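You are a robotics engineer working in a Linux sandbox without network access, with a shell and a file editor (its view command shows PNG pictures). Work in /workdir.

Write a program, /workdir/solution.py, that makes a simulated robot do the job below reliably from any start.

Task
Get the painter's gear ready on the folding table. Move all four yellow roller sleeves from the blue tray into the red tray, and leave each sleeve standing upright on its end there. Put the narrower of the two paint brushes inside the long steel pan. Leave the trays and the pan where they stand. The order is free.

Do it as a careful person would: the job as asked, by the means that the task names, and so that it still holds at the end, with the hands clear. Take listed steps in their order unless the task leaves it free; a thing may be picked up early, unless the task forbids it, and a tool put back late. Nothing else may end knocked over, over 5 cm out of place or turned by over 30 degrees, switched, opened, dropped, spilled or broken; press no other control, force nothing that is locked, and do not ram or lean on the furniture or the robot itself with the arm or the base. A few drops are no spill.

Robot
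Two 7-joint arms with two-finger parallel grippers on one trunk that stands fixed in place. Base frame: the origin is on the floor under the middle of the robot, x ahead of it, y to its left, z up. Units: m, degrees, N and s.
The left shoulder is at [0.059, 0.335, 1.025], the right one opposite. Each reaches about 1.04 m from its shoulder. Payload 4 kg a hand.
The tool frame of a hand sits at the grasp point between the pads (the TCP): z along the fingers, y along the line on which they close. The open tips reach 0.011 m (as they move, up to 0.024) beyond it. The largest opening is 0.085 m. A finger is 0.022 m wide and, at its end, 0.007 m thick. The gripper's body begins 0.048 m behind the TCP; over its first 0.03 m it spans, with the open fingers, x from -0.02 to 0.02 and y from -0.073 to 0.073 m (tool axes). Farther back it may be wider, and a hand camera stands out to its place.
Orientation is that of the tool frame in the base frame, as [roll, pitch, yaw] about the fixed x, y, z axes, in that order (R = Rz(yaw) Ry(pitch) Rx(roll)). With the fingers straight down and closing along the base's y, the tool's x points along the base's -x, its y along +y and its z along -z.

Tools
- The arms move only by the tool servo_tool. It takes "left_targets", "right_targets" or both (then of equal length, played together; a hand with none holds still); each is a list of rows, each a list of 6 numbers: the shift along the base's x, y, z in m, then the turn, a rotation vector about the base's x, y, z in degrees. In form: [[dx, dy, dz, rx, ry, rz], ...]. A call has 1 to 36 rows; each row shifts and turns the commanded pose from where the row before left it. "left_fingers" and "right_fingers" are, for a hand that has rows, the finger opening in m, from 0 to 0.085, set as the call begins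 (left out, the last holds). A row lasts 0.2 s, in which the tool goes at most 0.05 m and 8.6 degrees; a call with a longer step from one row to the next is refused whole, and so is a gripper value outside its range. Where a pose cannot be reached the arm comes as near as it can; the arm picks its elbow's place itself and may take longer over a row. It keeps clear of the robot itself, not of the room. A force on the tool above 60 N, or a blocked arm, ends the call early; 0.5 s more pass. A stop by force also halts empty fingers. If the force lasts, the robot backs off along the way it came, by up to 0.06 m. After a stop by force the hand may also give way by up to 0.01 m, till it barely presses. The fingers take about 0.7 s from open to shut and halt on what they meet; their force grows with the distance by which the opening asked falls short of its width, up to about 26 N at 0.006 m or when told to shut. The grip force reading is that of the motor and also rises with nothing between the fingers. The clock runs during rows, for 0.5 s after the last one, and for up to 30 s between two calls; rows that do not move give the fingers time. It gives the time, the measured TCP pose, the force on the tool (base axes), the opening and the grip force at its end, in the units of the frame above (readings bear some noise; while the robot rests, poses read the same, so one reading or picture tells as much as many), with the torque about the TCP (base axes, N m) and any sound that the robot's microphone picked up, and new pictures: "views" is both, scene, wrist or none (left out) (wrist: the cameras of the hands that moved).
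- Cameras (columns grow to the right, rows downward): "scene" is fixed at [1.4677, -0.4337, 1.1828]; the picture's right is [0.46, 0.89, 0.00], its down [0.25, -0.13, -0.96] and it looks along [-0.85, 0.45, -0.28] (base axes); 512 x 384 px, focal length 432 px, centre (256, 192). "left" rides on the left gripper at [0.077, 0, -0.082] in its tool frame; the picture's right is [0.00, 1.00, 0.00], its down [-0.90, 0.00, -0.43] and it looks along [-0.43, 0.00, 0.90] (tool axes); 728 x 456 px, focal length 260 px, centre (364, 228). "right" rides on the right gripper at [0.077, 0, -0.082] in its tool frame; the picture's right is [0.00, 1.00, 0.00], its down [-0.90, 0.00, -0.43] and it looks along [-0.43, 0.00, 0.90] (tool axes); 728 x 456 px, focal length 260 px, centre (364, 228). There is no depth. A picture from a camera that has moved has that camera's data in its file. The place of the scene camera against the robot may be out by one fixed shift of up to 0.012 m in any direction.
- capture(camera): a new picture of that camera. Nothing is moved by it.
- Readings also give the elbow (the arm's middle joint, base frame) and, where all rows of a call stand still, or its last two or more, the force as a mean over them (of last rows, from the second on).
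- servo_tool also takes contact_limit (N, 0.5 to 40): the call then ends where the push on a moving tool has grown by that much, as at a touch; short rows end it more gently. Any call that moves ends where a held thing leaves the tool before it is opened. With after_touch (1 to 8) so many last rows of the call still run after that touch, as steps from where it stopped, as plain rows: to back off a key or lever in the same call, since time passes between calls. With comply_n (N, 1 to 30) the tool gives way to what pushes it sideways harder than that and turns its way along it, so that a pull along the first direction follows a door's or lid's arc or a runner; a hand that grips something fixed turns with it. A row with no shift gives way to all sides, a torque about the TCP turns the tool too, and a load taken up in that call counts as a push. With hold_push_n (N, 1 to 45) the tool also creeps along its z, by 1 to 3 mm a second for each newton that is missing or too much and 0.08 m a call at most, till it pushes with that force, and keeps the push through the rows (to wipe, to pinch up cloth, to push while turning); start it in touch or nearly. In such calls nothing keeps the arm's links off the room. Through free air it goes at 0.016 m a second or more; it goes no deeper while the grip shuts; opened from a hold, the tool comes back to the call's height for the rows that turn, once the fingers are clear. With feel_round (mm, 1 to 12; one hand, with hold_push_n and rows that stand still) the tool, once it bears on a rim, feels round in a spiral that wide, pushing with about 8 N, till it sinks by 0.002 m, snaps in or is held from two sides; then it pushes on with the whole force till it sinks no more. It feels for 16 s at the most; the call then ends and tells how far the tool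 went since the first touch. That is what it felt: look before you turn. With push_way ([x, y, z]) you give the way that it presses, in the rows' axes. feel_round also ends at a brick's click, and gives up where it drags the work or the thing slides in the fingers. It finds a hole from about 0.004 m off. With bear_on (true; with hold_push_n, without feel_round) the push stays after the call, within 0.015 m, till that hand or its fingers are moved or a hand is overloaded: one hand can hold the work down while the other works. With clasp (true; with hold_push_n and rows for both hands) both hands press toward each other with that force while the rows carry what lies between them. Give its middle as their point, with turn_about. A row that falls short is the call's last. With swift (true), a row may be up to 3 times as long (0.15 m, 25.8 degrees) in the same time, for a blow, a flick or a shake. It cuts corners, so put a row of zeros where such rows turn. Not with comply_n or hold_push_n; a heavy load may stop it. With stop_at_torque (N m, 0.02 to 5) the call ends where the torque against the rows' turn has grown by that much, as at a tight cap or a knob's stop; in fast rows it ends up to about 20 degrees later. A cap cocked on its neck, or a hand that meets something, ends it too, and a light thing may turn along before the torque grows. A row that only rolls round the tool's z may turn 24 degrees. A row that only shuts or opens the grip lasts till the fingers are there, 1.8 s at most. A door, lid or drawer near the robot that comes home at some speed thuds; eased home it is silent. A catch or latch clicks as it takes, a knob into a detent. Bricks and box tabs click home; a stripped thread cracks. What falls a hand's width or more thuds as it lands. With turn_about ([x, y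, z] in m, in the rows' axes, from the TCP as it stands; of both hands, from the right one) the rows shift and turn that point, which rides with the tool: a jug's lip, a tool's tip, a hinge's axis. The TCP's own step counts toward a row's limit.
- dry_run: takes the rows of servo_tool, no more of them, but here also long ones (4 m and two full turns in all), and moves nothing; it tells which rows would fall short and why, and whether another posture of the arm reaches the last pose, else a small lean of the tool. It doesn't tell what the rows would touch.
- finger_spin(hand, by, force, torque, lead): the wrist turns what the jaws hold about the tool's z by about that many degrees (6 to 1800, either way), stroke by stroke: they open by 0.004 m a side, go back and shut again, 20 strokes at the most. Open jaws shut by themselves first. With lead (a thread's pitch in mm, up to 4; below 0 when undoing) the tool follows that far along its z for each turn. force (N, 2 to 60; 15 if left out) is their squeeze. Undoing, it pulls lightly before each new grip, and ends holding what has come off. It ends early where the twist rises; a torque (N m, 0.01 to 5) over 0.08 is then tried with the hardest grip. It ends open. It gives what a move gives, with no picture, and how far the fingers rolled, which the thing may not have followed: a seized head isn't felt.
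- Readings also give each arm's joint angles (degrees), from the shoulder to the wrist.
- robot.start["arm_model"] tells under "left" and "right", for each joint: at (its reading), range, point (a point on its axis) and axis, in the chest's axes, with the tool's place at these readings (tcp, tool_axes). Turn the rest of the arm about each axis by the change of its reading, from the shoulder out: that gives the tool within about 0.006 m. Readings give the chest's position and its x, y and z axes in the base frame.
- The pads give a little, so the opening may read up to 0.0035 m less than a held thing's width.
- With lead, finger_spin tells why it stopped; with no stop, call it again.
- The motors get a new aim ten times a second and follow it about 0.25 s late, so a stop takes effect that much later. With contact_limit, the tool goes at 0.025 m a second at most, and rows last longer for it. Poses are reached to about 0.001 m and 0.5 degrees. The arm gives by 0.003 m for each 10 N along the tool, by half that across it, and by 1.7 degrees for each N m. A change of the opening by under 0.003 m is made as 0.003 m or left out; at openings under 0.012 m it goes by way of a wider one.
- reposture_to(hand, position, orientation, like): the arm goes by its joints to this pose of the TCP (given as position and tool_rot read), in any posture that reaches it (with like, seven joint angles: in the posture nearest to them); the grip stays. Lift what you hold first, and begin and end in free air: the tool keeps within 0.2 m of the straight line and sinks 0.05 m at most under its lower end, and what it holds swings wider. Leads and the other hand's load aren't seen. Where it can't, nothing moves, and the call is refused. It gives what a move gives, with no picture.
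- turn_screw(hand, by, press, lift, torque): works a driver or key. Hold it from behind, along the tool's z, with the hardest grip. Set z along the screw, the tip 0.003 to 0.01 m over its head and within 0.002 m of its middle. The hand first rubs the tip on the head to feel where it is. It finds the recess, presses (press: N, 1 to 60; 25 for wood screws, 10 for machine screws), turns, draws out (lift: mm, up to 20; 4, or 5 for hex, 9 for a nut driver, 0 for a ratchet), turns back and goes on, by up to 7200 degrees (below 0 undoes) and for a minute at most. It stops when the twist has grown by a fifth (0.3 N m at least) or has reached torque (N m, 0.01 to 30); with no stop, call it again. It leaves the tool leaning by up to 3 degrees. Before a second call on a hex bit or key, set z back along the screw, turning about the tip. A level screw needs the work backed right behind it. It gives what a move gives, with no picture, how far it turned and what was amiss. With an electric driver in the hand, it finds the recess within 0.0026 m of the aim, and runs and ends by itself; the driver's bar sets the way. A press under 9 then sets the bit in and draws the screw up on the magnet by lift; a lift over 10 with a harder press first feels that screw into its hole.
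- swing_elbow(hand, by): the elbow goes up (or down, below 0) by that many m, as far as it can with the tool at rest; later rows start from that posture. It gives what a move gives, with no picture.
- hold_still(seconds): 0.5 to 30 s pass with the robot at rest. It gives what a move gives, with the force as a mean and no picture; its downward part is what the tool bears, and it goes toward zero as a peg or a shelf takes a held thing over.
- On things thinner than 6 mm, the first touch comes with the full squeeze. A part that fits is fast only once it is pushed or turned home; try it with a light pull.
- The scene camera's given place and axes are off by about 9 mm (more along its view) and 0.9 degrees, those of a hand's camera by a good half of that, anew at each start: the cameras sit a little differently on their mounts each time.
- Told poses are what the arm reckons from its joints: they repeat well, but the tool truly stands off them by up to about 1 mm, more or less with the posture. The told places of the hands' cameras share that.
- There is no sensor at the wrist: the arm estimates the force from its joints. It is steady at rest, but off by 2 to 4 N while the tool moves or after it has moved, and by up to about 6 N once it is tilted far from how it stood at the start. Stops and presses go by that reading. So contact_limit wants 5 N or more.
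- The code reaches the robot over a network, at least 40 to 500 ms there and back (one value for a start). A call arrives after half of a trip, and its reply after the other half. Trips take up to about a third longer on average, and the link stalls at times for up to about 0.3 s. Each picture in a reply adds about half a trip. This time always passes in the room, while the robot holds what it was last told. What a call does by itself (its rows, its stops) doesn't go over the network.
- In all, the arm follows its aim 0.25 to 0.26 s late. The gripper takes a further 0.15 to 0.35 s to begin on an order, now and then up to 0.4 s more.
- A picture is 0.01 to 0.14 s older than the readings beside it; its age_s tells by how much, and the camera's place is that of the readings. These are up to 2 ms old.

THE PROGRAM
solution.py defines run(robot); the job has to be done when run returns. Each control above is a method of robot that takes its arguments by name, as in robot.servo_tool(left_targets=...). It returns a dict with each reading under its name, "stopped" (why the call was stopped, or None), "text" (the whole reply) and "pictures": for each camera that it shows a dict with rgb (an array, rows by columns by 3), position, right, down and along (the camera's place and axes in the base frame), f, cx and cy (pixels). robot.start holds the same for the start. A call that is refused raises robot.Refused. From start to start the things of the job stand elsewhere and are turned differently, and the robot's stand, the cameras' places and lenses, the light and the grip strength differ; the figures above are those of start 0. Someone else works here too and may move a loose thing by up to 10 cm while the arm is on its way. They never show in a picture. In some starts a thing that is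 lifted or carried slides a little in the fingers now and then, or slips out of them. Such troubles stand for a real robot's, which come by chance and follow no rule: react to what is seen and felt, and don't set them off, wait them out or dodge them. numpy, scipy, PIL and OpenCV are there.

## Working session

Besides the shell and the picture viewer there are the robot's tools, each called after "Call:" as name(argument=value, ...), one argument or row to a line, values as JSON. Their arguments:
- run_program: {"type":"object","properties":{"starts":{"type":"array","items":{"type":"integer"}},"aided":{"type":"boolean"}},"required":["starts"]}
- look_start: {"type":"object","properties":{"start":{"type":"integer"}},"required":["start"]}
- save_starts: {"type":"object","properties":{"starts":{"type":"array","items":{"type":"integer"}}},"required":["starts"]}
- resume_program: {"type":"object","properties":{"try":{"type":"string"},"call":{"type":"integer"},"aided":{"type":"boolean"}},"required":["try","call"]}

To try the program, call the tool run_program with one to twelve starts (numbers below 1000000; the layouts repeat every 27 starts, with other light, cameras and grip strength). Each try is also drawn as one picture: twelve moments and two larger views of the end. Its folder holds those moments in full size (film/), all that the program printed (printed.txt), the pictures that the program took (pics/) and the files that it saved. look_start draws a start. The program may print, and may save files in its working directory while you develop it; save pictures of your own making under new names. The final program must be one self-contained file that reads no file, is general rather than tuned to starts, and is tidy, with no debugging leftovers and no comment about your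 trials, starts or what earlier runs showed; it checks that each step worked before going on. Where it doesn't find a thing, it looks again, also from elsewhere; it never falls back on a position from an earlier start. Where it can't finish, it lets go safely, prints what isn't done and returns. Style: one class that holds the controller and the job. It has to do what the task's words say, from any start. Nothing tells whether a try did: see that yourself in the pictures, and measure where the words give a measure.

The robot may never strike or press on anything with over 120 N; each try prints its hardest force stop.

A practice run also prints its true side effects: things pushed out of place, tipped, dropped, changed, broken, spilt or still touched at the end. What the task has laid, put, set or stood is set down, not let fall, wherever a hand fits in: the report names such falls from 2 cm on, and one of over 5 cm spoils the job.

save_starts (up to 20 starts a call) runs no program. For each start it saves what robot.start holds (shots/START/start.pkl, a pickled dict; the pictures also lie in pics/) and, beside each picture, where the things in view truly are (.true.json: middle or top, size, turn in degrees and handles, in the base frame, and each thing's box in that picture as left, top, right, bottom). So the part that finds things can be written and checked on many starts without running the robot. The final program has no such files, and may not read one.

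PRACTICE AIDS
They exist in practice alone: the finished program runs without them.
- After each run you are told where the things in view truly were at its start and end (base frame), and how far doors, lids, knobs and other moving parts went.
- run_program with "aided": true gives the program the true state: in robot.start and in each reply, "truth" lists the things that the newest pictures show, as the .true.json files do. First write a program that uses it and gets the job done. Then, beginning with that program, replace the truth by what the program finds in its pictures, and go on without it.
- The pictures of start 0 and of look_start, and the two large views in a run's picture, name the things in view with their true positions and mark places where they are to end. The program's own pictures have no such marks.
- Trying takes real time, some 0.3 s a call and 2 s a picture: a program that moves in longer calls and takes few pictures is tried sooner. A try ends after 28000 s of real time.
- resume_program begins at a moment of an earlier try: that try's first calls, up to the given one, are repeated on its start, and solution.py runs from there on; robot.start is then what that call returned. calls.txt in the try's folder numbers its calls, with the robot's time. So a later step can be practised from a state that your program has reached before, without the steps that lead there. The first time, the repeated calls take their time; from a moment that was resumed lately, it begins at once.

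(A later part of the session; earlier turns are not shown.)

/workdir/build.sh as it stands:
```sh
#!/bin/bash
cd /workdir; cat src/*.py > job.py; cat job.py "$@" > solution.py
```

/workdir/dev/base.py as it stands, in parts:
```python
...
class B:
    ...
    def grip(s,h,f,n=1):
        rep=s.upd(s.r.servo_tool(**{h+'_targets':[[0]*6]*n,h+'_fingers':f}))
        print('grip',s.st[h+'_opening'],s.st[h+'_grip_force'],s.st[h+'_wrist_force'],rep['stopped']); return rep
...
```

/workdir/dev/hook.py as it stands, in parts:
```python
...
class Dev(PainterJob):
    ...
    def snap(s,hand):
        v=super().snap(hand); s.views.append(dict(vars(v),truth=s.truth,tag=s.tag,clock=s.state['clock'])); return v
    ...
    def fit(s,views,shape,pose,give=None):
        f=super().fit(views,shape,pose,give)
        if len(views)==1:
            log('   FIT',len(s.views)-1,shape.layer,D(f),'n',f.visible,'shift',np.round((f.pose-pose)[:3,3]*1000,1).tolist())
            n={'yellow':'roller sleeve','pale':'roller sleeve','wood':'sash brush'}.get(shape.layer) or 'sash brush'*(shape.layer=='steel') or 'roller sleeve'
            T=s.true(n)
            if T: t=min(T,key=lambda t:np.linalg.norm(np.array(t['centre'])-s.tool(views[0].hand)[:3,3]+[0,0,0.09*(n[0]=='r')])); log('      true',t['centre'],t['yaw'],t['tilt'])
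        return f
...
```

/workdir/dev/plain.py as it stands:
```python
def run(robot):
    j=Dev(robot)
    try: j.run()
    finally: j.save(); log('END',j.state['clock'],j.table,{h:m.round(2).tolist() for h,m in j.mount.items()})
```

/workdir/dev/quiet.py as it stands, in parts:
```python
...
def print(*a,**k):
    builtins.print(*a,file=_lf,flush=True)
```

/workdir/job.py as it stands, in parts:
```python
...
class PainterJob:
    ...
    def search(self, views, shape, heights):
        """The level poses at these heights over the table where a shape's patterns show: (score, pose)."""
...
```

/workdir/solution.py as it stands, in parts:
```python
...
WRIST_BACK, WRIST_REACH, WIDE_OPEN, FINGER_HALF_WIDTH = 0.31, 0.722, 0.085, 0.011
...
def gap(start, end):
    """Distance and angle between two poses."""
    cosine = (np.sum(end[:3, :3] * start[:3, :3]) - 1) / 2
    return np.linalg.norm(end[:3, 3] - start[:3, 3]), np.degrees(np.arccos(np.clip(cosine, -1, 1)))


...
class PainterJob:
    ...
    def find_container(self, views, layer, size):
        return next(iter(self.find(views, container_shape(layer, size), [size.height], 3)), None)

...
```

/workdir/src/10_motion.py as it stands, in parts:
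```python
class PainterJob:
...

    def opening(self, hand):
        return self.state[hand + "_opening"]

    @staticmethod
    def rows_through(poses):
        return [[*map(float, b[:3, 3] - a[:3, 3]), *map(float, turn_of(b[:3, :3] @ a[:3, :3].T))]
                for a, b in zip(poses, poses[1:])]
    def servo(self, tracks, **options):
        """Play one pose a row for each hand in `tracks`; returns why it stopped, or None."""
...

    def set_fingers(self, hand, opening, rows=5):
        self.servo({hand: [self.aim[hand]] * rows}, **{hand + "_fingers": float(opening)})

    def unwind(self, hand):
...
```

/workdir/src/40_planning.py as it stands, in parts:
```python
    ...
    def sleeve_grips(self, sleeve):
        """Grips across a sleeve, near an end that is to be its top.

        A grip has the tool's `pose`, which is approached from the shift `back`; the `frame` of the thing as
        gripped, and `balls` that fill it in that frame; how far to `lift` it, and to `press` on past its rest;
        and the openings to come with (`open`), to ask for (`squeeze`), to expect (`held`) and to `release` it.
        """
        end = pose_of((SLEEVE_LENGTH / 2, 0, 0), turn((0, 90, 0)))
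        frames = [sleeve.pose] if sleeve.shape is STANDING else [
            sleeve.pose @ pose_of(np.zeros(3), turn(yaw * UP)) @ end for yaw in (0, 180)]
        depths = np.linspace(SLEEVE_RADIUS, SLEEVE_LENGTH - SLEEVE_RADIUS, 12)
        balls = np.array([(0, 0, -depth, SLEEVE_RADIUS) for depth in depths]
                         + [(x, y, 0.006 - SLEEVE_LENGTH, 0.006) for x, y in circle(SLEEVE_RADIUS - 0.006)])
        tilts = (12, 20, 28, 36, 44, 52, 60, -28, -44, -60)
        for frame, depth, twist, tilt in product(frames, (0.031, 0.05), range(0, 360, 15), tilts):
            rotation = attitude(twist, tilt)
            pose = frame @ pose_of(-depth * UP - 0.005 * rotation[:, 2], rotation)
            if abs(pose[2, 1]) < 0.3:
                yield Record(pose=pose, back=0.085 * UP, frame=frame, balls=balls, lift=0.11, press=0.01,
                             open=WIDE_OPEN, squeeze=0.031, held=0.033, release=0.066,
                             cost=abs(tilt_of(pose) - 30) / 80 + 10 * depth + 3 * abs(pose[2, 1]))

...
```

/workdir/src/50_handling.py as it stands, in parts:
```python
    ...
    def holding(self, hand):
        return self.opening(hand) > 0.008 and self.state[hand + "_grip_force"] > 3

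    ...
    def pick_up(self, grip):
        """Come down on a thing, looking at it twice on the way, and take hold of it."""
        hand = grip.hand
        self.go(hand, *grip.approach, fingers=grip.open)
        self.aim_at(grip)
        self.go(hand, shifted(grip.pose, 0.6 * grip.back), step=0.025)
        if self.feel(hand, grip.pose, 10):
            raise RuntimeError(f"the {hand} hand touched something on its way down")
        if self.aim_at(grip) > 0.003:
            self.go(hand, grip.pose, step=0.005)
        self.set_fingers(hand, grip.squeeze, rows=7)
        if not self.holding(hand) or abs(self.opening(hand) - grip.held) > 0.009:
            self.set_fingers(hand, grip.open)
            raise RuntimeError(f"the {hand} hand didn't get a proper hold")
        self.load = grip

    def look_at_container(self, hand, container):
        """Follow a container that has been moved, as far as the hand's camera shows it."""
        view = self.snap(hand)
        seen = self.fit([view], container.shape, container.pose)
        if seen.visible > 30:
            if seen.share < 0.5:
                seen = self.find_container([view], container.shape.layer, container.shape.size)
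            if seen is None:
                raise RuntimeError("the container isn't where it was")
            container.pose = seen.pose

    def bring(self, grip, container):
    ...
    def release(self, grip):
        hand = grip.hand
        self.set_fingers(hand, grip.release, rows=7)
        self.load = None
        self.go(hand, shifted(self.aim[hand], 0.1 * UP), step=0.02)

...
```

```bash
cd /workdir && sed -n '33,38p;51,59p;113,123p' runs/019_start309/log.txt | cut -c1-260
python3 - <<'E'
import glob,re
rows=[]
for f in sorted(glob.glob('runs/0[01]*/log.txt')):
    L=open(f).read().split('\n')
    for i,l in enumerate(L):
        if '[0.031]' in l and ' n7 ' in l:
            og=lambda s: re.search(r' o([\d.]+) g([\d.]+)',s)
            a=og(l); nxt=[og(x) for x in L[i+1:i+3]]
            tr=[x for x in L[i+1:i+6] if 'true' in x]
            z=None
            if tr:
                z=float(re.search(r'true \[[^,]+, [^,]+, ([\d.]+)',tr[0]).group(1))
            zt=None
            for x in L[i+1:i+3]:
                m=re.search(r'\[[-\d.]+, [-\d.]+, ([\d.]+)\] tw',x)
                if m: zt=float(m.group(1))
            z0=float(re.search(r'\[[-\d.]+, [-\d.]+, ([\d.]+)\] tw',l).group(1))
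            slide=None if z is None or zt is None else round(((zt-z0)-(z-0.859))*1000,1)
            rows.append((f.split('/')[1],float(a.group(1)),float(a.group(2)),[(float(n.group(1)),float(n.group(2))) for n in nxt if n],slide))
print(len(rows))
for r in rows:
    if not 0.0325<r[1]<0.0355 or (r[4] is not None and abs(r[4])>3): print(r)
E
```

```text
   FIT 23 pale 0.89 [0.735, -0.159, 0.974] y0 p0 n 24 shift [-0.0, -0.1, 0.0]
      true [0.735, -0.16, 0.859] 0.0 0
  87.6 r n7 [0.7324, -0.1587, 0.9484] tw-0 ti28 err1.4 o0.0283 g28.6 F[0.4, -1.8, 4.9] j[2, 43, -31, 74, 44, 47, -46] [0.031] 
  90.6 r n8 [0.7324, -0.1592, 1.0569] tw-0 ti28 err0.3 o0.032 g17.2 F[-0.3, 0.3, -2.3] j[1, 39, -36, 61, 39, 62, -37]  
  91.9 r n19 [0.7324, -0.1875, 1.0579] tw0 ti28 err255.3 o0.0308 g0.1 F[1.3, 0.0, -1.0] j[-3, 38, -37, 63, 37, 61, -34]  stopped in row 4 (right hand): the held thing left the tool; the comma
  93.2 r n3 [0.7325, -0.1877, 1.0578] tw0 ti28 err0.2 o0.0308 g0.0 F[1.5, -0.1, -1.2] j[-3, 38, -37, 63, 37, 61, -34]  
   FIT 33 pale 0.89 [0.732, -0.166, 0.974] y0 p0 n 24 shift [-0.1, -0.2, 0.0]
      true [0.732, -0.166, 0.859] -1.0 0
  131.1 r n7 [0.7304, -0.1659, 0.9473] tw-0 ti28 err0.6 o0.0368 g7.6 F[0.7, -1.0, 0.3] j[-2, 44, -38, 75, 50, 49, -49] [0.031] 
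  134.1 r n8 [0.7306, -0.1661, 1.057] tw-0 ti28 err0.8 o0.0331 g5.2 F[1.4, -0.7, -0.8] j[-2, 40, -42, 62, 44, 64, -39]  
  138.3 r n18 [0.7323, -0.443, 1.0569] tw-0 ti28 err0.5 o0.0331 g11.3 F[1.3, 0.0, -1.8] j[-36, 41, -50, 64, 35, 59, -10]  
   FIT 34 red 0.92 [0.69, -0.378, 0.8] y90 p0 n 88 shift [0.7, 0.9, 0.0]
      true [0.734, -0.443, 0.918] -1.0 1
  141.8 r n7 [0.7329, -0.4425, 0.9873] tw0 ti29 err5.3 o0.0313 g0.1 F[1.8, -1.4, 2.5] j[-36, 44, -48, 74, 39, 48, -15]  stopped in row 7 (right hand): the held thing left the tool; the comma
  143.1 r n3 [0.733, -0.443, 0.9878] tw0 ti29 err0.7 o0.0313 g0.6 F[2.1, -2.3, 3.1] j[-36, 44, -48, 74, 39, 48, -15]  
   FIT 52 pale 0.89 [0.735, -0.039, 0.974] y0 p0 n 24 shift [-0.1, 0.0, 0.0]
      true [0.735, -0.04, 0.859] 0.0 0
  246.6 r n7 [0.7318, -0.0399, 0.9474] tw0 ti28 err1.2 o0.0375 g6.5 F[0.8, -0.1, -1.3] j[13, 51, -38, 61, 53, 58, -56] [0.031] 
  249.0 r n8 [0.7314, -0.0402, 1.0572] tw0 ti28 err1.7 o0.0329 g11.5 F[1.0, -1.5, -1.3] j[15, 48, -41, 46, 49, 73, -46]  
  253.3 r n18 [0.7316, -0.3162, 1.0569] tw0 ti28 err1.8 o0.0329 g11.1 F[1.4, 0.7, -0.3] j[-23, 39, -49, 68, 40, 59, -26]  
   FIT 53 red 0.78 [0.689, -0.378, 0.8] y90 p0 n 65 shift [0.4, -0.2, 0.0]
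      true [0.737, -0.316, 0.968] 0.0 0
  255.9 r n7 [0.732, -0.3156, 0.9819] tw0 ti28 err1.2 o0.0329 g11.1 F[0.3, -0.8, -0.1] j[-23, 42, -46, 77, 45, 48, -31]  
  258.9 r n12 [0.7315, -0.3152, 0.9483] tw0 ti28 err11.3 o0.0329 g11.8 F[2.2, -2.2, 1.0] j[-22, 43, -43, 80, 47, 44, -34] [6.0] stopped in row 12 (right hand): the force on the tool changed by as mu
  260.1 r n3 [0.7317, -0.3153, 0.9483] tw0 ti28 err0.2 o0.0329 g11.1 F[2.3, -2.2, 0.9] j[-22, 43, -43, 80, 47, 44, -34]  
  262.8 r n7 [0.7317, -0.3153, 0.9483] tw0 ti28 err0.2 o0.0665 g0.0 F[2.5, -2.1, 0.5] j[-22, 43, -43, 80, 47, 44, -34] [0.066] 
245
('009_start0', 0.0339, 9.9, [(0.0336, 9.0), (0.0339, 9.4)], 6.8)
('009_start0', 0.0311, 0.1, [(0.0311, 0.2), (0.0311, 0.1)], None)
('009_start12', 0.0314, 0.0, [(0.0314, 0.1), (0.0314, 0.1)], None)
('009_start15', 0.0343, 9.2, [(0.0341, 9.4), (0.0341, 9.5)], 5.3)
('009_start15', 0.0307, 0.0, [(0.0312, 0.0), (0.0312, 0.2)], None)
('009_start2', 0.0337, 10.7, [(0.0333, 9.9), (0.0333, 10.3)], 10.0)
('009_start2', 0.0307, 0.3, [(0.0307, 0.2), (0.0307, 0.1)], None)
('009_start22', 0.0308, 0.0, [(0.0308, 0.1), (0.0308, 0.1)], None)
('009_start9', 0.0308, 0.0, [(0.0313, 0.0), (0.0313, 0.1)], None)
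('010_start101', 0.0308, 0.1, [(0.0308, 0.1), (0.0308, 0.1)], None)
('010_start102', 0.0311, 0.0, [(0.0311, 0.1), (0.0311, 0.1)], None)
('010_start103', 0.034, 10.4, [(0.034, 9.1), (0.034, 9.4)], 4.4)
('010_start103', 0.034, 10.1, [(0.0336, 9.7), (0.0336, 9.6)], 5.0)
('010_start103', 0.0308, 0.1, [(0.0312, 0.0), (0.0312, 0.1)], None)
('010_start104', 0.0292, 0.0, [(0.0313, 0.0), (0.0313, 0.1)], None)
('010_start105', 0.0312, 0.0, [(0.0312, 0.0), (0.0312, 0.0)], None)
('010_start106', 0.0313, 0.0, [(0.0313, 0.0), (0.0313, 0.0)], None)
('010_start107', 0.0312, 0.1, [(0.0312, 0.1), (0.0312, 0.1)], None)
('010_start108', 0.0339, 10.1, [(0.0339, 9.4), (0.0339, 9.4)], 6.5)
('010_start108', 0.0308, 0.0, [(0.0308, 0.0), (0.0308, 0.0)], None)
('010_start109', 0.0308, 0.1, [(0.0308, 0.1), (0.0308, 0.0)], None)
('010_start110', 0.0344, 9.7, [(0.034, 9.1), (0.0344, 9.5)], 5.2)
('010_start110', 0.0312, 0.0, [(0.0312, 0.0), (0.0312, 0.0)], None)
('010_start111', 0.0312, 0.1, [(0.0312, 0.0), (0.0312, 0.1)], None)
('010_start112', 0.0335, 10.3, [(0.0335, 10.4), (0.0335, 10.0)], 6.6)
('010_start112', 0.0331, 11.7, [(0.0328, 10.9), (0.0328, 10.6)], 5.0)
('010_start112', 0.031, 0.0, [(0.031, 0.2), (0.031, 0.0)], None)
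('011_start117', 0.0313, 0.0, [(0.0313, 0.0), (0.0313, 0.0)], None)
('011_start120', 0.0313, 0.2, [(0.0313, 0.0), (0.0313, 0.0)], None)
('011_start121', 0.0313, 0.0, [(0.0313, 0.0), (0.0313, 0.0)], None)
('011_start122', 0.0308, 0.0, [(0.0308, 0.1), (0.0308, 0.1)], None)
('011_start147', 0.0336, 10.2, [(0.0336, 10.4), (0.0336, 10.0)], 15.0)
('011_start147', 0.0308, 0.1, [(0.0312, 0.0), (0.0312, 0.1)], None)
('011_start174', 0.0312, 0.0, [(0.0309, 0.0), (0.0312, 0.1)], None)
('012_start201', 0.0336, 10.4, [(0.0336, 10.2), (0.0336, 10.1)], 3.8)
('012_start201', 0.0314, 0.1, [(0.0314, 0.1), (0.0314, 0.0)], None)
('012_start202', 0.0344, 9.2, [(0.034, 9.6), (0.034, 9.3)], 103.1)
('012_start202', 0.0348, 10.8, [(0.0348, 10.8), (0.0348, 10.5)], 120.2)
('012_start202', 0.0344, 9.1, [(0.0344, 9.7), (0.0344, 9.0)], 146.6)
('012_start206', 0.0349, 9.8, [(0.0346, 9.3), (0.0346, 8.9)], 5.1)
('012_start206', 0.0314, 0.1, [(0.0314, 0.1), (0.0314, 0.0)], None)
('014_start211', 0.034, 9.6, [(0.034, 9.1), (0.034, 9.4)], 5.3)
('014_start214', 0.0284, 26.3, [(0.0332, 11.3), (0.0332, 10.9)], 2.9)
('014_start215', 0.0335, 10.5, [(0.0335, 9.8), (0.0335, 10.0)], 7.0)
('014_start215', 0.0341, 10.4, [(0.0335, 10.1), (0.0335, 10.0)], 4.9)
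('015_start222', 0.0335, 10.6, [(0.0331, 10.3), (0.0331, 10.7)], 3.2)
('015_start222', 0.0331, 11.1, [(0.0331, 10.5), (0.0331, 10.4)], 5.6)
('015_start222', 0.0335, 10.3, [(0.0335, 10.5), (0.0335, 10.0)], 6.0)
('015_start223', 0.0348, 9.1, [(0.0343, 8.5), (0.0343, 8.7)], 6.2)
('015_start223', 0.0343, 9.4, [(0.0343, 8.9), (0.0343, 8.7)], 4.3)
('015_start225', 0.034, 9.4, [(0.034, 9.7), (0.034, 9.7)], 8.5)
('015_start225', 0.034, 9.8, [(0.034, 9.7), (0.034, 9.0)], 4.3)
('016_start228', 0.034, 10.1, [(0.034, 9.7), (0.034, 9.9)], 3.3)
('016_start228', 0.034, 9.9, [(0.034, 9.4), (0.034, 9.1)], 4.6)
('016_start231', 0.0339, 10.1, [(0.0339, 9.3), (0.0339, 8.8)], 3.9)
('016_start231', 0.0339, 10.1, [(0.0339, 9.7), (0.0339, 9.7)], 5.4)
('019_start309', 0.0283, 28.6, [(0.032, 17.2), (0.0308, 0.1)], None)
('019_start309', 0.0368, 7.6, [(0.0331, 5.2), (0.0331, 11.3)], 50.6)
('019_start309', 0.0375, 6.5, [(0.0329, 11.5), (0.0329, 11.1)], 0.5)
```

```bash
cd /workdir && awk '$0 ~ /./' runs/019_start309/calls.txt | sed -n '55,85p' | cut -c1-200; cat dev/resume.py
```

```text
55 87.6 s servo_tool
56 87.8 s dry_run
57 90.6 s servo_tool
58 91.9 s servo_tool
59 93.2 s servo_tool
60 94.7 s servo_tool
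61 97.5 s servo_tool
62 97.7 s capture
63 97.9 s capture
64 100.9 s servo_tool
65 101.0 s capture
66 101.3 s capture
67 103.4 s servo_tool
68 103.6 s capture
69 103.8 s capture
70 106.8 s servo_tool
71 106.9 s capture
72 107.2 s capture
73 119.7 s servo_tool
74 119.8 s dry_run
75 122.5 s servo_tool
76 122.7 s capture
77 124.3 s servo_tool
78 127.5 s servo_tool
79 127.7 s capture
80 131.1 s servo_tool
81 131.2 s dry_run
82 134.1 s servo_tool
83 138.3 s servo_tool
84 138.5 s capture
85 138.8 s dry_run
RES='/workdir/runs/012_start205/views.pkl'
def run(robot):
    Dd=pickle.load(open(RES,'rb')); st=dict(Dd['start']); st.update(robot.start); robot.start.update(st)
    j=Dev(robot); j.mount=Dd['mount']; j.table=Dd['table']; j.table_outline=Dd['outline']; j.high=j.table+0.38
    j.balance_colours([Record(**{**v,'pose':v['told']@j.mount_error(j.mount[v['hand']])}) for v in Dd['views'][:10]])
    j.is_stood=lambda s: s.shape is STANDING and j.inside(s,j.red)
    try: j.run()
    finally: j.save(); log('END',j.state['clock'])
```

```bash
cd /workdir && cat > dev/grip_test.py <<'E'
import numpy as np
def run(robot):
    f=open('log.txt','w')
    Z=[[0,0,0,0,0,0]]
    for rep in range(5):
        for sq in (0.031,0.028,0.025,0.0):
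            out=[]
            r=robot.servo_tool(right_targets=Z*4,right_fingers=sq)
            t0=r['clock']
            out.append((r['right_opening'],r['right_grip_force']))
            for i in range(6):
                r=robot.servo_tool(right_targets=Z)
                out.append((r['right_opening'],r['right_grip_force']))
            print(sq,round(r['clock']-t0,1),' '.join('%.1f/%.1f'%(1000*o,g) for o,g in out),file=f,flush=True)
            robot.servo_tool(right_targets=Z*10,right_fingers=0.085)
E
cp dev/grip_test.py solution.py
```

```text
(no output)
```

Call:
resume_program(
  try="019_start309",
  call=54,
)

```text
start 309: the program ran to its end; ended at 324 s after 160 calls; force stops 0; side effects: none; picture: runs/020_start309/film.png
truly, at the start (base frame, m): roller sleeve middle [0.645, -0.16, 0.859], turned 0.0 degrees; brass tee bin top [0.69, -0.38, 0.744], turned 0.0 degrees; roller sleeve middle [0.645, -0.04, 0.859], turned 0.0 degrees; roller sleeve middle [0.735, -0.16, 0.859], turned 0.0 degrees; roller sleeve middle [0.735, -0.04, 0.859], turned 0.0 degrees; sash brush middle [0.948, 0.115, 0.748], turned 150.0 degrees; mud pan middle [0.68, 0.23, 0.78], turned 90.0 degrees; copper elbow bin middle [0.69, -0.1, 0.77], turned 0.0 degrees
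truly, at the end (base frame, m): roller sleeve middle [0.644, -0.443, 0.859], turned 0.0 degrees; brass tee bin top [0.69, -0.38, 0.744], turned 0.0 degrees; roller sleeve middle [0.649, -0.041, 0.859], turned 1.0 degrees; roller sleeve middle [0.759, -0.155, 0.859], turned 0.0 degrees; roller sleeve middle [0.74, -0.039, 0.859], turned 1.0 degrees; sash brush middle [0.948, 0.115, 0.748], turned 150.0 degrees; mud pan middle [0.68, 0.23, 0.78], turned 90.0 degrees; copper elbow bin middle [0.696, -0.1, 0.77], turned 1.0 degrees; wide paint brush middle [0.954, -0.082, 0.748], turned 168.0 degrees; brass tee bin middle [0.69, -0.38, 0.77], turned 0.0 degrees; claw hammer middle [0.97, -0.266, 0.754], turned 12.0 degrees
```

```bash
cd /workdir && cat runs/020_start309/log.txt; ./build.sh; cmp solution.py final_v2.py && echo restored
```

```text
0.031 8.1 32.4/15.1 32.4/16.5 38.4/24.5 28.3/27.7 32.9/11.9 32.4/17.3 33.1/11.3
0.028 5.2 30.8/16.6 30.8/16.7 30.8/16.4 30.8/16.0 30.8/16.2 30.8/16.6 30.8/15.7
0.025 5.2 29.2/22.6 29.2/23.0 29.2/23.1 29.2/22.4 29.2/22.4 29.2/22.1 29.2/22.4
0.0 5.2 26.9/41.2 26.9/41.2 26.9/41.5 26.9/41.7 26.9/41.2 26.9/41.2 26.9/41.5
0.031 6.8 32.9/18.4 33.6/20.5 36.3/16.5 33.1/10.8 33.1/10.7 33.1/10.9 33.1/10.9
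0.028 5.2 31.3/15.6 31.3/16.3 31.3/15.9 31.3/15.6 31.3/15.9 31.3/15.5 31.3/15.5
0.025 5.1 28.1/34.3 29.2/21.9 29.2/21.8 29.2/22.4 29.2/22.1 29.2/21.9 29.2/22.2
0.0 5.2 26.9/43.7 26.9/44.3 26.9/43.6 26.9/43.8 26.9/43.9 26.9/44.4 26.9/43.7
0.031 5.9 31.5/13.4 32.0/3.3 33.1/11.2 33.1/10.7 33.1/11.2 33.1/10.4 33.1/10.0
0.028 5.2 30.8/15.8 30.8/16.3 30.8/16.2 30.8/16.6 30.8/16.2 30.8/16.2 30.8/16.3
0.025 5.2 29.2/22.3 29.2/22.7 29.2/23.7 29.2/22.8 29.2/22.7 29.2/22.9 29.2/23.2
0.0 6.0 30.4/2.3 26.9/42.5 26.9/42.4 26.9/42.3 26.9/42.3 26.9/42.0 26.9/42.0
0.031 6.2 34.0/8.2 31.5/13.3 33.1/10.6 33.1/11.0 33.1/10.7 33.1/10.5 33.1/10.7
0.028 5.2 30.8/15.5 30.8/16.3 30.8/15.9 30.8/15.4 30.8/16.1 30.8/15.7 30.8/15.9
0.025 5.2 28.8/23.8 28.8/23.6 28.8/23.8 28.8/23.0 28.8/23.6 28.8/23.4 28.8/23.1
0.0 5.2 26.9/44.0 26.9/43.3 26.9/44.1 26.9/43.5 26.9/43.1 26.9/44.0 26.9/44.0
0.031 5.3 33.1/11.5 33.1/11.5 33.1/10.9 33.1/11.1 33.1/11.2 33.1/11.5 33.1/11.1
0.028 5.2 30.4/19.5 30.8/15.6 31.3/15.6 31.3/15.3 30.8/15.6 30.8/16.1 30.8/15.9
0.025 5.2 28.8/23.1 28.8/23.7 28.8/23.7 28.8/24.0 28.8/23.6 28.8/23.4 28.8/23.8
0.0 5.2 26.9/40.9 26.9/41.2 26.9/41.2 26.9/40.4 26.9/40.9 26.9/40.9 26.9/41.4
restored
```

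```bash
cd /workdir && rm -rf src_bak3 && cp -r src src_bak3 && python3 - <<'E'
import re
def sub(path,a,b):
    s=open(path).read(); assert s.count(a)==1,(path,a,s.count(a)); open(path,'w').write(s.replace(a,b))
sub('src/40_planning.py',"open=WIDE_OPEN, squeeze=0.031, held=0.033, release=0.066,","open=WIDE_OPEN, squeeze=0.026, held=0.031, release=0.066,")
sub('src/10_motion.py','''    def opening(self, hand):
        return self.state[hand + "_opening"]
''','''    def opening(self, hand):
        return self.state[hand + "_opening"]

    def grip_force(self, hand):
        return self.state[hand + "_grip_force"]
''')
sub('src/10_motion.py','''    def set_fingers(self, hand, opening, rows=5):
        self.servo({hand: [self.aim[hand]] * rows}, **{hand + "_fingers": float(opening)})
''','''    def set_fingers(self, hand, opening):
        """Move the fingers, and wait till their opening and their force are steady."""
        self.servo({hand: [self.aim[hand]] * 6}, **{hand + "_fingers": float(opening)})
        for _ in range(10):
            width, force = self.opening(hand), self.grip_force(hand)
            self.servo({hand: [self.aim[hand]]})
            if abs(self.opening(hand) - width) < 0.001 and abs(self.grip_force(hand) - force) < 2:
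                return
''')
sub('src/50_handling.py','self.state[hand + "_grip_force"] > 3','self.grip_force(hand) > 3')
sub('src/50_handling.py','self.set_fingers(hand, grip.squeeze, rows=7)','self.set_fingers(hand, grip.squeeze)')
sub('src/50_handling.py','self.set_fingers(hand, grip.release, rows=7)','self.set_fingers(hand, grip.release)')
sub('src/50_handling.py','''        """Follow a container that has been moved, as far as the hand's camera shows it."""
        view = self.snap(hand)
        seen = self.fit([view], container.shape, container.pose)
        if seen.visible > 30:
            if seen.share < 0.5:
                seen = self.find_container([view], container.shape.layer, container.shape.size)
            if seen is None:
                raise RuntimeError("the container isn't where it was")
            container.pose = seen.pose
''','''        """Follow a container that has plainly been moved, if the hand's camera shows enough of it."""
        view = self.snap(hand)
        seen = self.fit([view], container.shape, container.pose)
        if seen.visible < 45:
            return
        if seen.share < 0.35:
            seen = self.find_container([view], container.shape.layer, container.shape.size)
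        if seen is None:
            raise RuntimeError("the container isn't where it was")
        distance, angle = gap(container.pose, seen.pose)
        if seen.share > 0.55 and (distance > 0.008 or angle > 3):
            container.pose = seen.pose
''')
E
grep -n "set_fingers" src/*.py dev/*.py | cut -c1-170
./build.sh dev/hook.py dev/plain.py && python3 -c "import ast;ast.parse(open('/workdir/solution.py').read())"
grep -h -E "FIT [0-9]+ (steel|red) " runs/01[0-9]*/log.txt | awk '{print $3,$4,$(NF-4)}' | python3 -c "
import sys,numpy as np,collections
d=collections.defaultdict(list)
for l in sys.stdin:
    a=l.split()
    try: d[a[0]].append((float(a[1]),int(a[2])))
    except Exception as e: pass
for k,v in d.items():
    v=np.array(v); print(k,len(v),'share pct',np.percentile(v[:,0],[0,2,10,50]),'n pct',np.percentile(v[:,1],[0,2,10,50])); print(sorted(map(tuple,v.tolist()))[:14])
"
```

```text
src/10_motion.py:83:    def set_fingers(self, hand, opening):
src/50_handling.py:67:        self.set_fingers(hand, grip.squeeze)
src/50_handling.py:69:            self.set_fingers(hand, grip.open)
src/50_handling.py:117:        self.set_fingers(hand, grip.release)
dev/collect.py:16:            j.set_fingers(h,0.034); j.set_fingers(h,0.034)
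dev/collect.py:21:                j.set_fingers(h,0.066); j.set_fingers(h,0.085,2); j.move(h,P(c[0],red[1]-0.064,1.04,0,28),step=0.025)
dev/collect.py:38:        j.move(h,shifted(G,-0.015*R[:,2]),step=0.02); j.snap(h); j.feel(h,shifted(G,-0.004*UP)); j.move(h,G); j.set_fingers(h,0)
dev/collect.py:41:        j.move(h,P(pan[0]+rng.choice([0,0.04,0.06,0.12]),pan[1]+rng.uniform(-0.08,0.05),0.88,-90+rng.uniform(0,50),tilt),step=0.025); j.set_fingers(h,0.
red 191 share pct [0.   0.22 0.62 0.8 ] n pct [15.  52.4 66.  94. ]
[(0.0, 105.0), (0.17, 118.0), (0.21, 113.0), (0.22, 15.0), (0.22, 116.0), (0.36, 164.0), (0.5, 103.0), (0.5, 154.0), (0.52, 146.0), (0.56, 101.0), (0.59, 88.0), (0.6, 81.0), (0.6, 125.0), (0.61, 82.0)]
steel 39 share pct [0.48   0.5104 0.656  0.77  ] n pct [22.   34.92 49.8  58.  ]
[(0.48, 22.0), (0.52, 39.0), (0.6, 39.0), (0.64, 58.0), (0.66, 50.0), (0.66, 55.0), (0.69, 55.0), (0.69, 56.0), (0.72, 57.0), (0.73, 49.0), (0.73, 53.0), (0.74, 54.0), (0.74, 55.0), (0.74, 55.0)]
```

Call:
run_program(
  starts=[309,336,363,390,341,350],
  aided=true,
)

```text
start 309: the program ran to its end; ended at 250 s after 145 calls; force stops 0; side effects: none; picture: runs/021_start309/film.png
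truly, at the start (base frame, m): roller sleeve middle [0.645, -0.16, 0.859], turned 0.0 degrees; brass tee bin top [0.69, -0.38, 0.744], turned 0.0 degrees; roller sleeve middle [0.645, -0.04, 0.859], turned 0.0 degrees; roller sleeve middle [0.735, -0.16, 0.859], turned 0.0 degrees; roller sleeve middle [0.735, -0.04, 0.859], turned 0.0 degrees; sash brush middle [0.948, 0.115, 0.748], turned 150.0 degrees; mud pan middle [0.68, 0.23, 0.78], turned 90.0 degrees; copper elbow bin middle [0.69, -0.1, 0.77], turned 0.0 degrees
truly, at the end (base frame, m): roller sleeve middle [0.645, -0.445, 0.859], turned 0.0 degrees; roller sleeve middle [0.644, -0.314, 0.859], turned 0.0 degrees; roller sleeve middle [0.734, -0.442, 0.859], turned 0.0 degrees; roller sleeve middle [0.734, -0.316, 0.859], turned 0.0 degrees; sash brush middle [0.682, 0.227, 0.752], turned 90.0 degrees; mud pan middle [0.68, 0.23, 0.78], turned 90.0 degrees
Done.

start 336: the program ran to its end; ended at 271 s after 146 calls; force stops 0; side effects: none; picture: runs/021_start336/film.png
truly, at the start (base frame, m): roller sleeve middle [0.645, -0.16, 0.859], turned 0.0 degrees; brass tee bin top [0.69, -0.38, 0.744], turned 0.0 degrees; roller sleeve middle [0.645, -0.04, 0.859], turned 0.0 degrees; roller sleeve middle [0.735, -0.16, 0.859], turned 0.0 degrees; roller sleeve middle [0.735, -0.04, 0.859], turned 0.0 degrees; sash brush middle [0.948, 0.115, 0.748], turned 150.0 degrees; mud pan middle [0.68, 0.23, 0.78], turned 90.0 degrees; brass tee bin middle [0.69, -0.38, 0.77], turned 0.0 degrees; copper elbow bin middle [0.69, -0.1, 0.77], turned 0.0 degrees
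truly, at the end (base frame, m): roller sleeve middle [0.645, -0.442, 0.859], turned 0.0 degrees; roller sleeve middle [0.645, -0.314, 0.859], turned 0.0 degrees; roller sleeve middle [0.734, -0.443, 0.859], turned 0.0 degrees; roller sleeve middle [0.735, -0.315, 0.859], turned -1.0 degrees; sash brush middle [0.683, 0.226, 0.752], turned 90.0 degrees; mud pan middle [0.681, 0.23, 0.78], turned 90.0 degrees
Done.

start 363: the program ran to its end; ended at 291 s after 173 calls; force stops 0; side effects: none; picture: runs/021_start363/film.png
truly, at the start (base frame, m): roller sleeve middle [0.645, -0.16, 0.859], turned 0.0 degrees; brass tee bin top [0.69, -0.38, 0.744], turned 0.0 degrees; roller sleeve middle [0.645, -0.04, 0.859], turned 0.0 degrees; roller sleeve middle [0.735, -0.16, 0.859], turned 0.0 degrees; roller sleeve middle [0.735, -0.04, 0.859], turned 0.0 degrees; sash brush middle [0.948, 0.115, 0.748], turned 150.0 degrees; mud pan middle [0.68, 0.23, 0.78], turned 90.0 degrees; copper elbow bin middle [0.69, -0.1, 0.77], turned 0.0 degrees
truly, at the end (base frame, m): roller sleeve middle [0.643, -0.443, 0.859], turned 0.0 degrees; roller sleeve middle [0.643, -0.316, 0.859], turned 0.0 degrees; roller sleeve middle [0.734, -0.443, 0.859], turned 0.0 degrees; roller sleeve middle [0.734, -0.317, 0.859], turned 0.0 degrees; sash brush middle [0.678, 0.227, 0.752], turned 90.0 degrees; mud pan middle [0.68, 0.23, 0.78], turned 90.0 degrees
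Looking again: the left hand lost what it held
Done.

start 390: the program ran to its end; ended at 240 s after 145 calls; force stops 0; side effects: none; picture: runs/021_start390/film.png
truly, at the start (base frame, m): roller sleeve middle [0.645, -0.16, 0.859], turned 0.0 degrees; brass tee bin top [0.69, -0.38, 0.744], turned 0.0 degrees; roller sleeve middle [0.645, -0.04, 0.859], turned 0.0 degrees; roller sleeve middle [0.735, -0.16, 0.859], turned 0.0 degrees; roller sleeve middle [0.735, -0.04, 0.859], turned 0.0 degrees; sash brush middle [0.948, 0.115, 0.748], turned 150.0 degrees; mud pan middle [0.68, 0.23, 0.78], turned 90.0 degrees; brass tee bin middle [0.69, -0.38, 0.77], turned 0.0 degrees; copper elbow bin middle [0.69, -0.1, 0.77], turned 0.0 degrees
truly, at the end (base frame, m): roller sleeve middle [0.645, -0.444, 0.859], turned 0.0 degrees; roller sleeve middle [0.645, -0.316, 0.859], turned 0.0 degrees; roller sleeve middle [0.736, -0.443, 0.859], turned 0.0 degrees; roller sleeve middle [0.737, -0.316, 0.859], turned 0.0 degrees; sash brush middle [0.678, 0.224, 0.752], turned 91.0 degrees; mud pan middle [0.68, 0.23, 0.78], turned 90.0 degrees
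Done.

start 341: the program ran to its end; ended at 254 s after 148 calls; force stops 0; side effects: none; picture: runs/021_start341/film.png
truly, at the start (base frame, m): roller sleeve middle [0.595, -0.11, 0.859], turned 0.0 degrees; brass tee bin top [0.64, -0.33, 0.744], turned 0.0 degrees; roller sleeve middle [0.595, 0.01, 0.859], turned 0.0 degrees; roller sleeve middle [0.685, -0.11, 0.859], turned 0.0 degrees; roller sleeve middle [0.685, 0.01, 0.859], turned 0.0 degrees; sash brush middle [0.898, 0.165, 0.748], turned 150.0 degrees; mud pan middle [0.63, 0.28, 0.78], turned 90.0 degrees; brass tee bin middle [0.64, -0.33, 0.77], turned 0.0 degrees; copper elbow bin middle [0.64, -0.05, 0.77], turned 0.0 degrees
truly, at the end (base frame, m): roller sleeve middle [0.594, -0.394, 0.859], turned 0.0 degrees; roller sleeve middle [0.595, -0.266, 0.859], turned 0.0 degrees; roller sleeve middle [0.684, -0.394, 0.859], turned 0.0 degrees; roller sleeve middle [0.685, -0.267, 0.859], turned 0.0 degrees; sash brush middle [0.63, 0.274, 0.752], turned 90.0 degrees; mud pan middle [0.63, 0.28, 0.78], turned 90.0 degrees
truly, parts that move: heat pump remote power button slides from 0 (shut) to 3 (open) mm: -0 at the start, -0 to -0 on the way, -0 at the end
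Done.

start 350: the program ran to its end; ended at 297 s after 169 calls; force stops 0; side effects: none; picture: runs/021_start350/film.png
truly, at the start (base frame, m): roller sleeve middle [0.595, -0.11, 0.859], turned 0.0 degrees; brass tee bin top [0.64, -0.33, 0.744], turned 0.0 degrees; roller sleeve middle [0.595, 0.01, 0.859], turned 0.0 degrees; roller sleeve middle [0.685, -0.11, 0.859], turned 0.0 degrees; roller sleeve middle [0.685, 0.01, 0.859], turned 0.0 degrees; sash brush middle [0.898, 0.165, 0.748], turned 150.0 degrees; mud pan middle [0.63, 0.28, 0.78], turned 90.0 degrees; brass tee bin middle [0.64, -0.33, 0.77], turned 0.0 degrees; copper elbow bin middle [0.64, -0.05, 0.77], turned 0.0 degrees
truly, at the end (base frame, m): roller sleeve middle [0.592, -0.392, 0.859], turned 0.0 degrees; roller sleeve middle [0.592, -0.265, 0.859], turned 0.0 degrees; roller sleeve middle [0.681, -0.393, 0.859], turned 0.0 degrees; roller sleeve middle [0.683, -0.265, 0.859], turned 0.0 degrees; sash brush middle [0.633, 0.28, 0.752], turned 90.0 degrees; mud pan middle [0.63, 0.28, 0.78], turned 90.0 degrees
Looking again: the thing to be picked up isn't where it was
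Done.
```

```bash
cd /workdir; for d in runs/021_*; do echo == $d; grep -A2 -E '\[0.026\]' $d/log.txt | grep -oE ' n[0-9]+ | o[0-9.]+ g[0-9.]+' | tr -d '\n' | sed 's/ n6 /\n/g'; echo; grep -E 'FIT [0-9]+ steel' -A1 $d/log.txt | cut -c1-130; done; grep -B14 -A3 "held thing" runs/021_start363/log.txt | cut -c1-230
```

```text
== runs/021_start309

 o0.0292 g21.7 n1  o0.0292 g21.8 n8  o0.0292 g21.6
 o0.0292 g21.9 n1  o0.0292 g22.1 n8  o0.0292 g21.6
 o0.0297 g20.2 n1  o0.0297 g19.7 n8  o0.0297 g19.9
 o0.0297 g19.8 n1  o0.0297 g20.0 n8  o0.0297 g19.5
   FIT 36 steel 0.50 [0.681, 0.233, 0.82] y90 p0 n 35 shift [0.1, -0.1, 0.0]
      true [0.682, 0.238, 0.902] 91.0 18
== runs/021_start336

 o0.03 g19.6 n1  o0.0296 g19.7 n8  o0.0296 g19.5
 o0.0296 g19.8 n1  o0.0296 g19.6 n8  o0.0296 g19.1
 o0.0293 g21.5 n1  o0.0293 g20.9 n8  o0.0293 g21.2
 o0.03 g19.5 n1  o0.03 g19.8 n8  o0.0296 g19.8
   FIT 36 steel 0.29 [0.683, 0.236, 0.82] y89 p0 n 21 shift [0.0, 2.5, 0.0]
      true [0.681, 0.236, 0.901] 91.0 18
== runs/021_start341

 o0.0304 g17.5 n1  o0.0317 g13.9 n1  o0.0317 g14.5
 o0.0312 g12.8 n1  o0.0317 g14.0 n8  o0.0312 g14.4
 o0.0312 g12.6 n1  o0.0317 g14.1 n8  o0.0317 g14.1
 o0.0312 g15.3 n1  o0.0317 g14.1 n8  o0.0317 g13.9
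   FIT 36 steel 0.76 [0.632, 0.275, 0.82] y90 p0 n 59 shift [1.0, -3.6, 0.0]
      true [0.63, 0.279, 0.888] 90.0 17
== runs/021_start350

 o0.0325 g12.4 n1  o0.0325 g12.5 n8  o0.0319 g12.9
 o0.0325 g13.2 n1  o0.0325 g12.4 n8  o0.0319 g12.8
 o0.0325 g12.7 n1  o0.0325 g13.0 n8  o0.0325 g12.6
 o0.0319 g11.9 n1  o0.0325 g13.2 n8  o0.0325 g12.6
   FIT 46 steel 0.77 [0.633, 0.278, 0.82] y90 p0 n 61 shift [0.4, -2.5, 0.0]
      true [0.632, 0.285, 0.887] 90.0 12
== runs/021_start363

 o0.0308 g16.2 n1  o0.0312 g15.4 n8  o0.0312 g14.7
 o0.0308 g15.6 n1  o0.0308 g15.9 n8  o0.0308 g15.1
 o0.0312 g15.4 n1  o0.0312 g15.6 n8  o0.0308 g15.8
 o0.0308 g15.9 n1  o0.0312 g15.1 n8  o0.0308 g11.4
   FIT 46 steel 0.75 [0.679, 0.227, 0.82] y91 p0 n 58 shift [1.0, -4.4, 0.0]
      true [0.678, 0.232, 0.889] 90.0 16
== runs/021_start390

 o0.0311 g15.8 n1  o0.0311 g15.4 n8  o0.0307 g15.0
 o0.0311 g15.0 n1  o0.0311 g16.1 n8  o0.0307 g15.4
 o0.0311 g14.6 n1  o0.0311 g15.2 n8  o0.0311 g14.8
 o0.0311 g16.1 n1  o0.0311 g15.5 n8  o0.0311 g15.8
   FIT 36 steel 0.54 [0.68, 0.232, 0.82] y90 p0 n 38 shift [-0.1, 1.1, 0.0]
      true [0.681, 0.233, 0.902] 90.0 17
      true [0.734, -0.317, 0.859] 0.0 0
  175.3 r n4 [0.7314, -0.3151, 1.1199] tw0 ti28 err0.7 o0.0664 g0.0 F[2.7, 0.6, -1.8] j[-14, 34, -32, 58, 24, 65, -14]  
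  178.5 r n13 [0.499, -0.5811, 1.1195] tw-0 ti15 err1.5 o0.0664 g0.1 F[2.0, 0.7, 0.0] j[-60, 21, -38, 73, 6, 76, 24]  
CHOOSE 0.4s 0.88 [0.947, 0.115, 0.747] y150 p0 w0.051 rests_in_pan ('left', '[0.972, 0.1, 0.767] tw-30 ti50', np.float64(0.047))
  185.0 l n26 [0.9056, 0.1382, 0.8304] tw-30 ti50 err0.5 o0.0472 g0.0 F[0.0, 1.8, 0.2] j[-2, 67, -20, 58, -25, 12, 54] [np.float64(0.047)] 
   FIT 34 wood 0.94 [0.948, 0.114, 0.747] y150 p0 w0.051 n 126 shift [0.9, -0.7, 0.0]
      true [0.948, 0.115, 0.748] 150.0 0
  186.6 l n4 [0.9326, 0.122, 0.8053] tw-30 ti50 err0.8 o0.0472 g0.0 F[0.2, 1.6, 0.0] j[2, 73, -16, 48, -25, 16, 51]  
  190.3 l n15 [0.9736, 0.0994, 0.7658] tw-30 ti50 err0.9 o0.0472 g0.0 F[-0.8, 1.5, 0.1] j[7, 85, -9, 24, -24, 26, 43] [10] 
   FIT 35 wood 0.96 [0.948, 0.114, 0.747] y150 p0 w0.051 n 64 shift [0.4, -0.3, 0.0]
      true [0.948, 0.115, 0.748] 150.0 0
  192.9 l n6 [0.9735, 0.0996, 0.7656] tw-30 ti50 err1.1 o0.022 g19.9 F[-0.7, 1.2, 0.3] j[7, 85, -9, 24, -24, 26, 43] [0.0] 
  193.7 l n1 [0.9735, 0.0996, 0.7656] tw-30 ti50 err1.1 o0.022 g20.1 F[-0.7, 1.2, 0.4] j[7, 85, -9, 24, -24, 26, 43]  
  196.5 l n11 [0.9676, 0.1013, 0.9297] tw-30 ti50 err1.5 o0.022 g19.7 F[-0.2, 0.6, -1.9] j[8, 71, -5, 26, -21, 38, 34]  
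  198.8 l n20 [0.8557, 0.1428, 0.9299] tw-52 ti57 err189.3 o0.0 g16.1 F[0.3, 1.4, -0.3] j[-15, 64, -34, 56, -31, 36, 80]  stopped in row 9 (left hand): the held thing left the tool; the comman
   TEXT ['heard: thud']
  200.0 l n3 [0.8557, 0.1428, 0.93] tw-52 ti57 err0.1 o0.0 g16.4 F[0.5, 1.6, -0.2] j[-15, 64, -34, 56, -31, 36, 80]  
SETBACK 200.0
```

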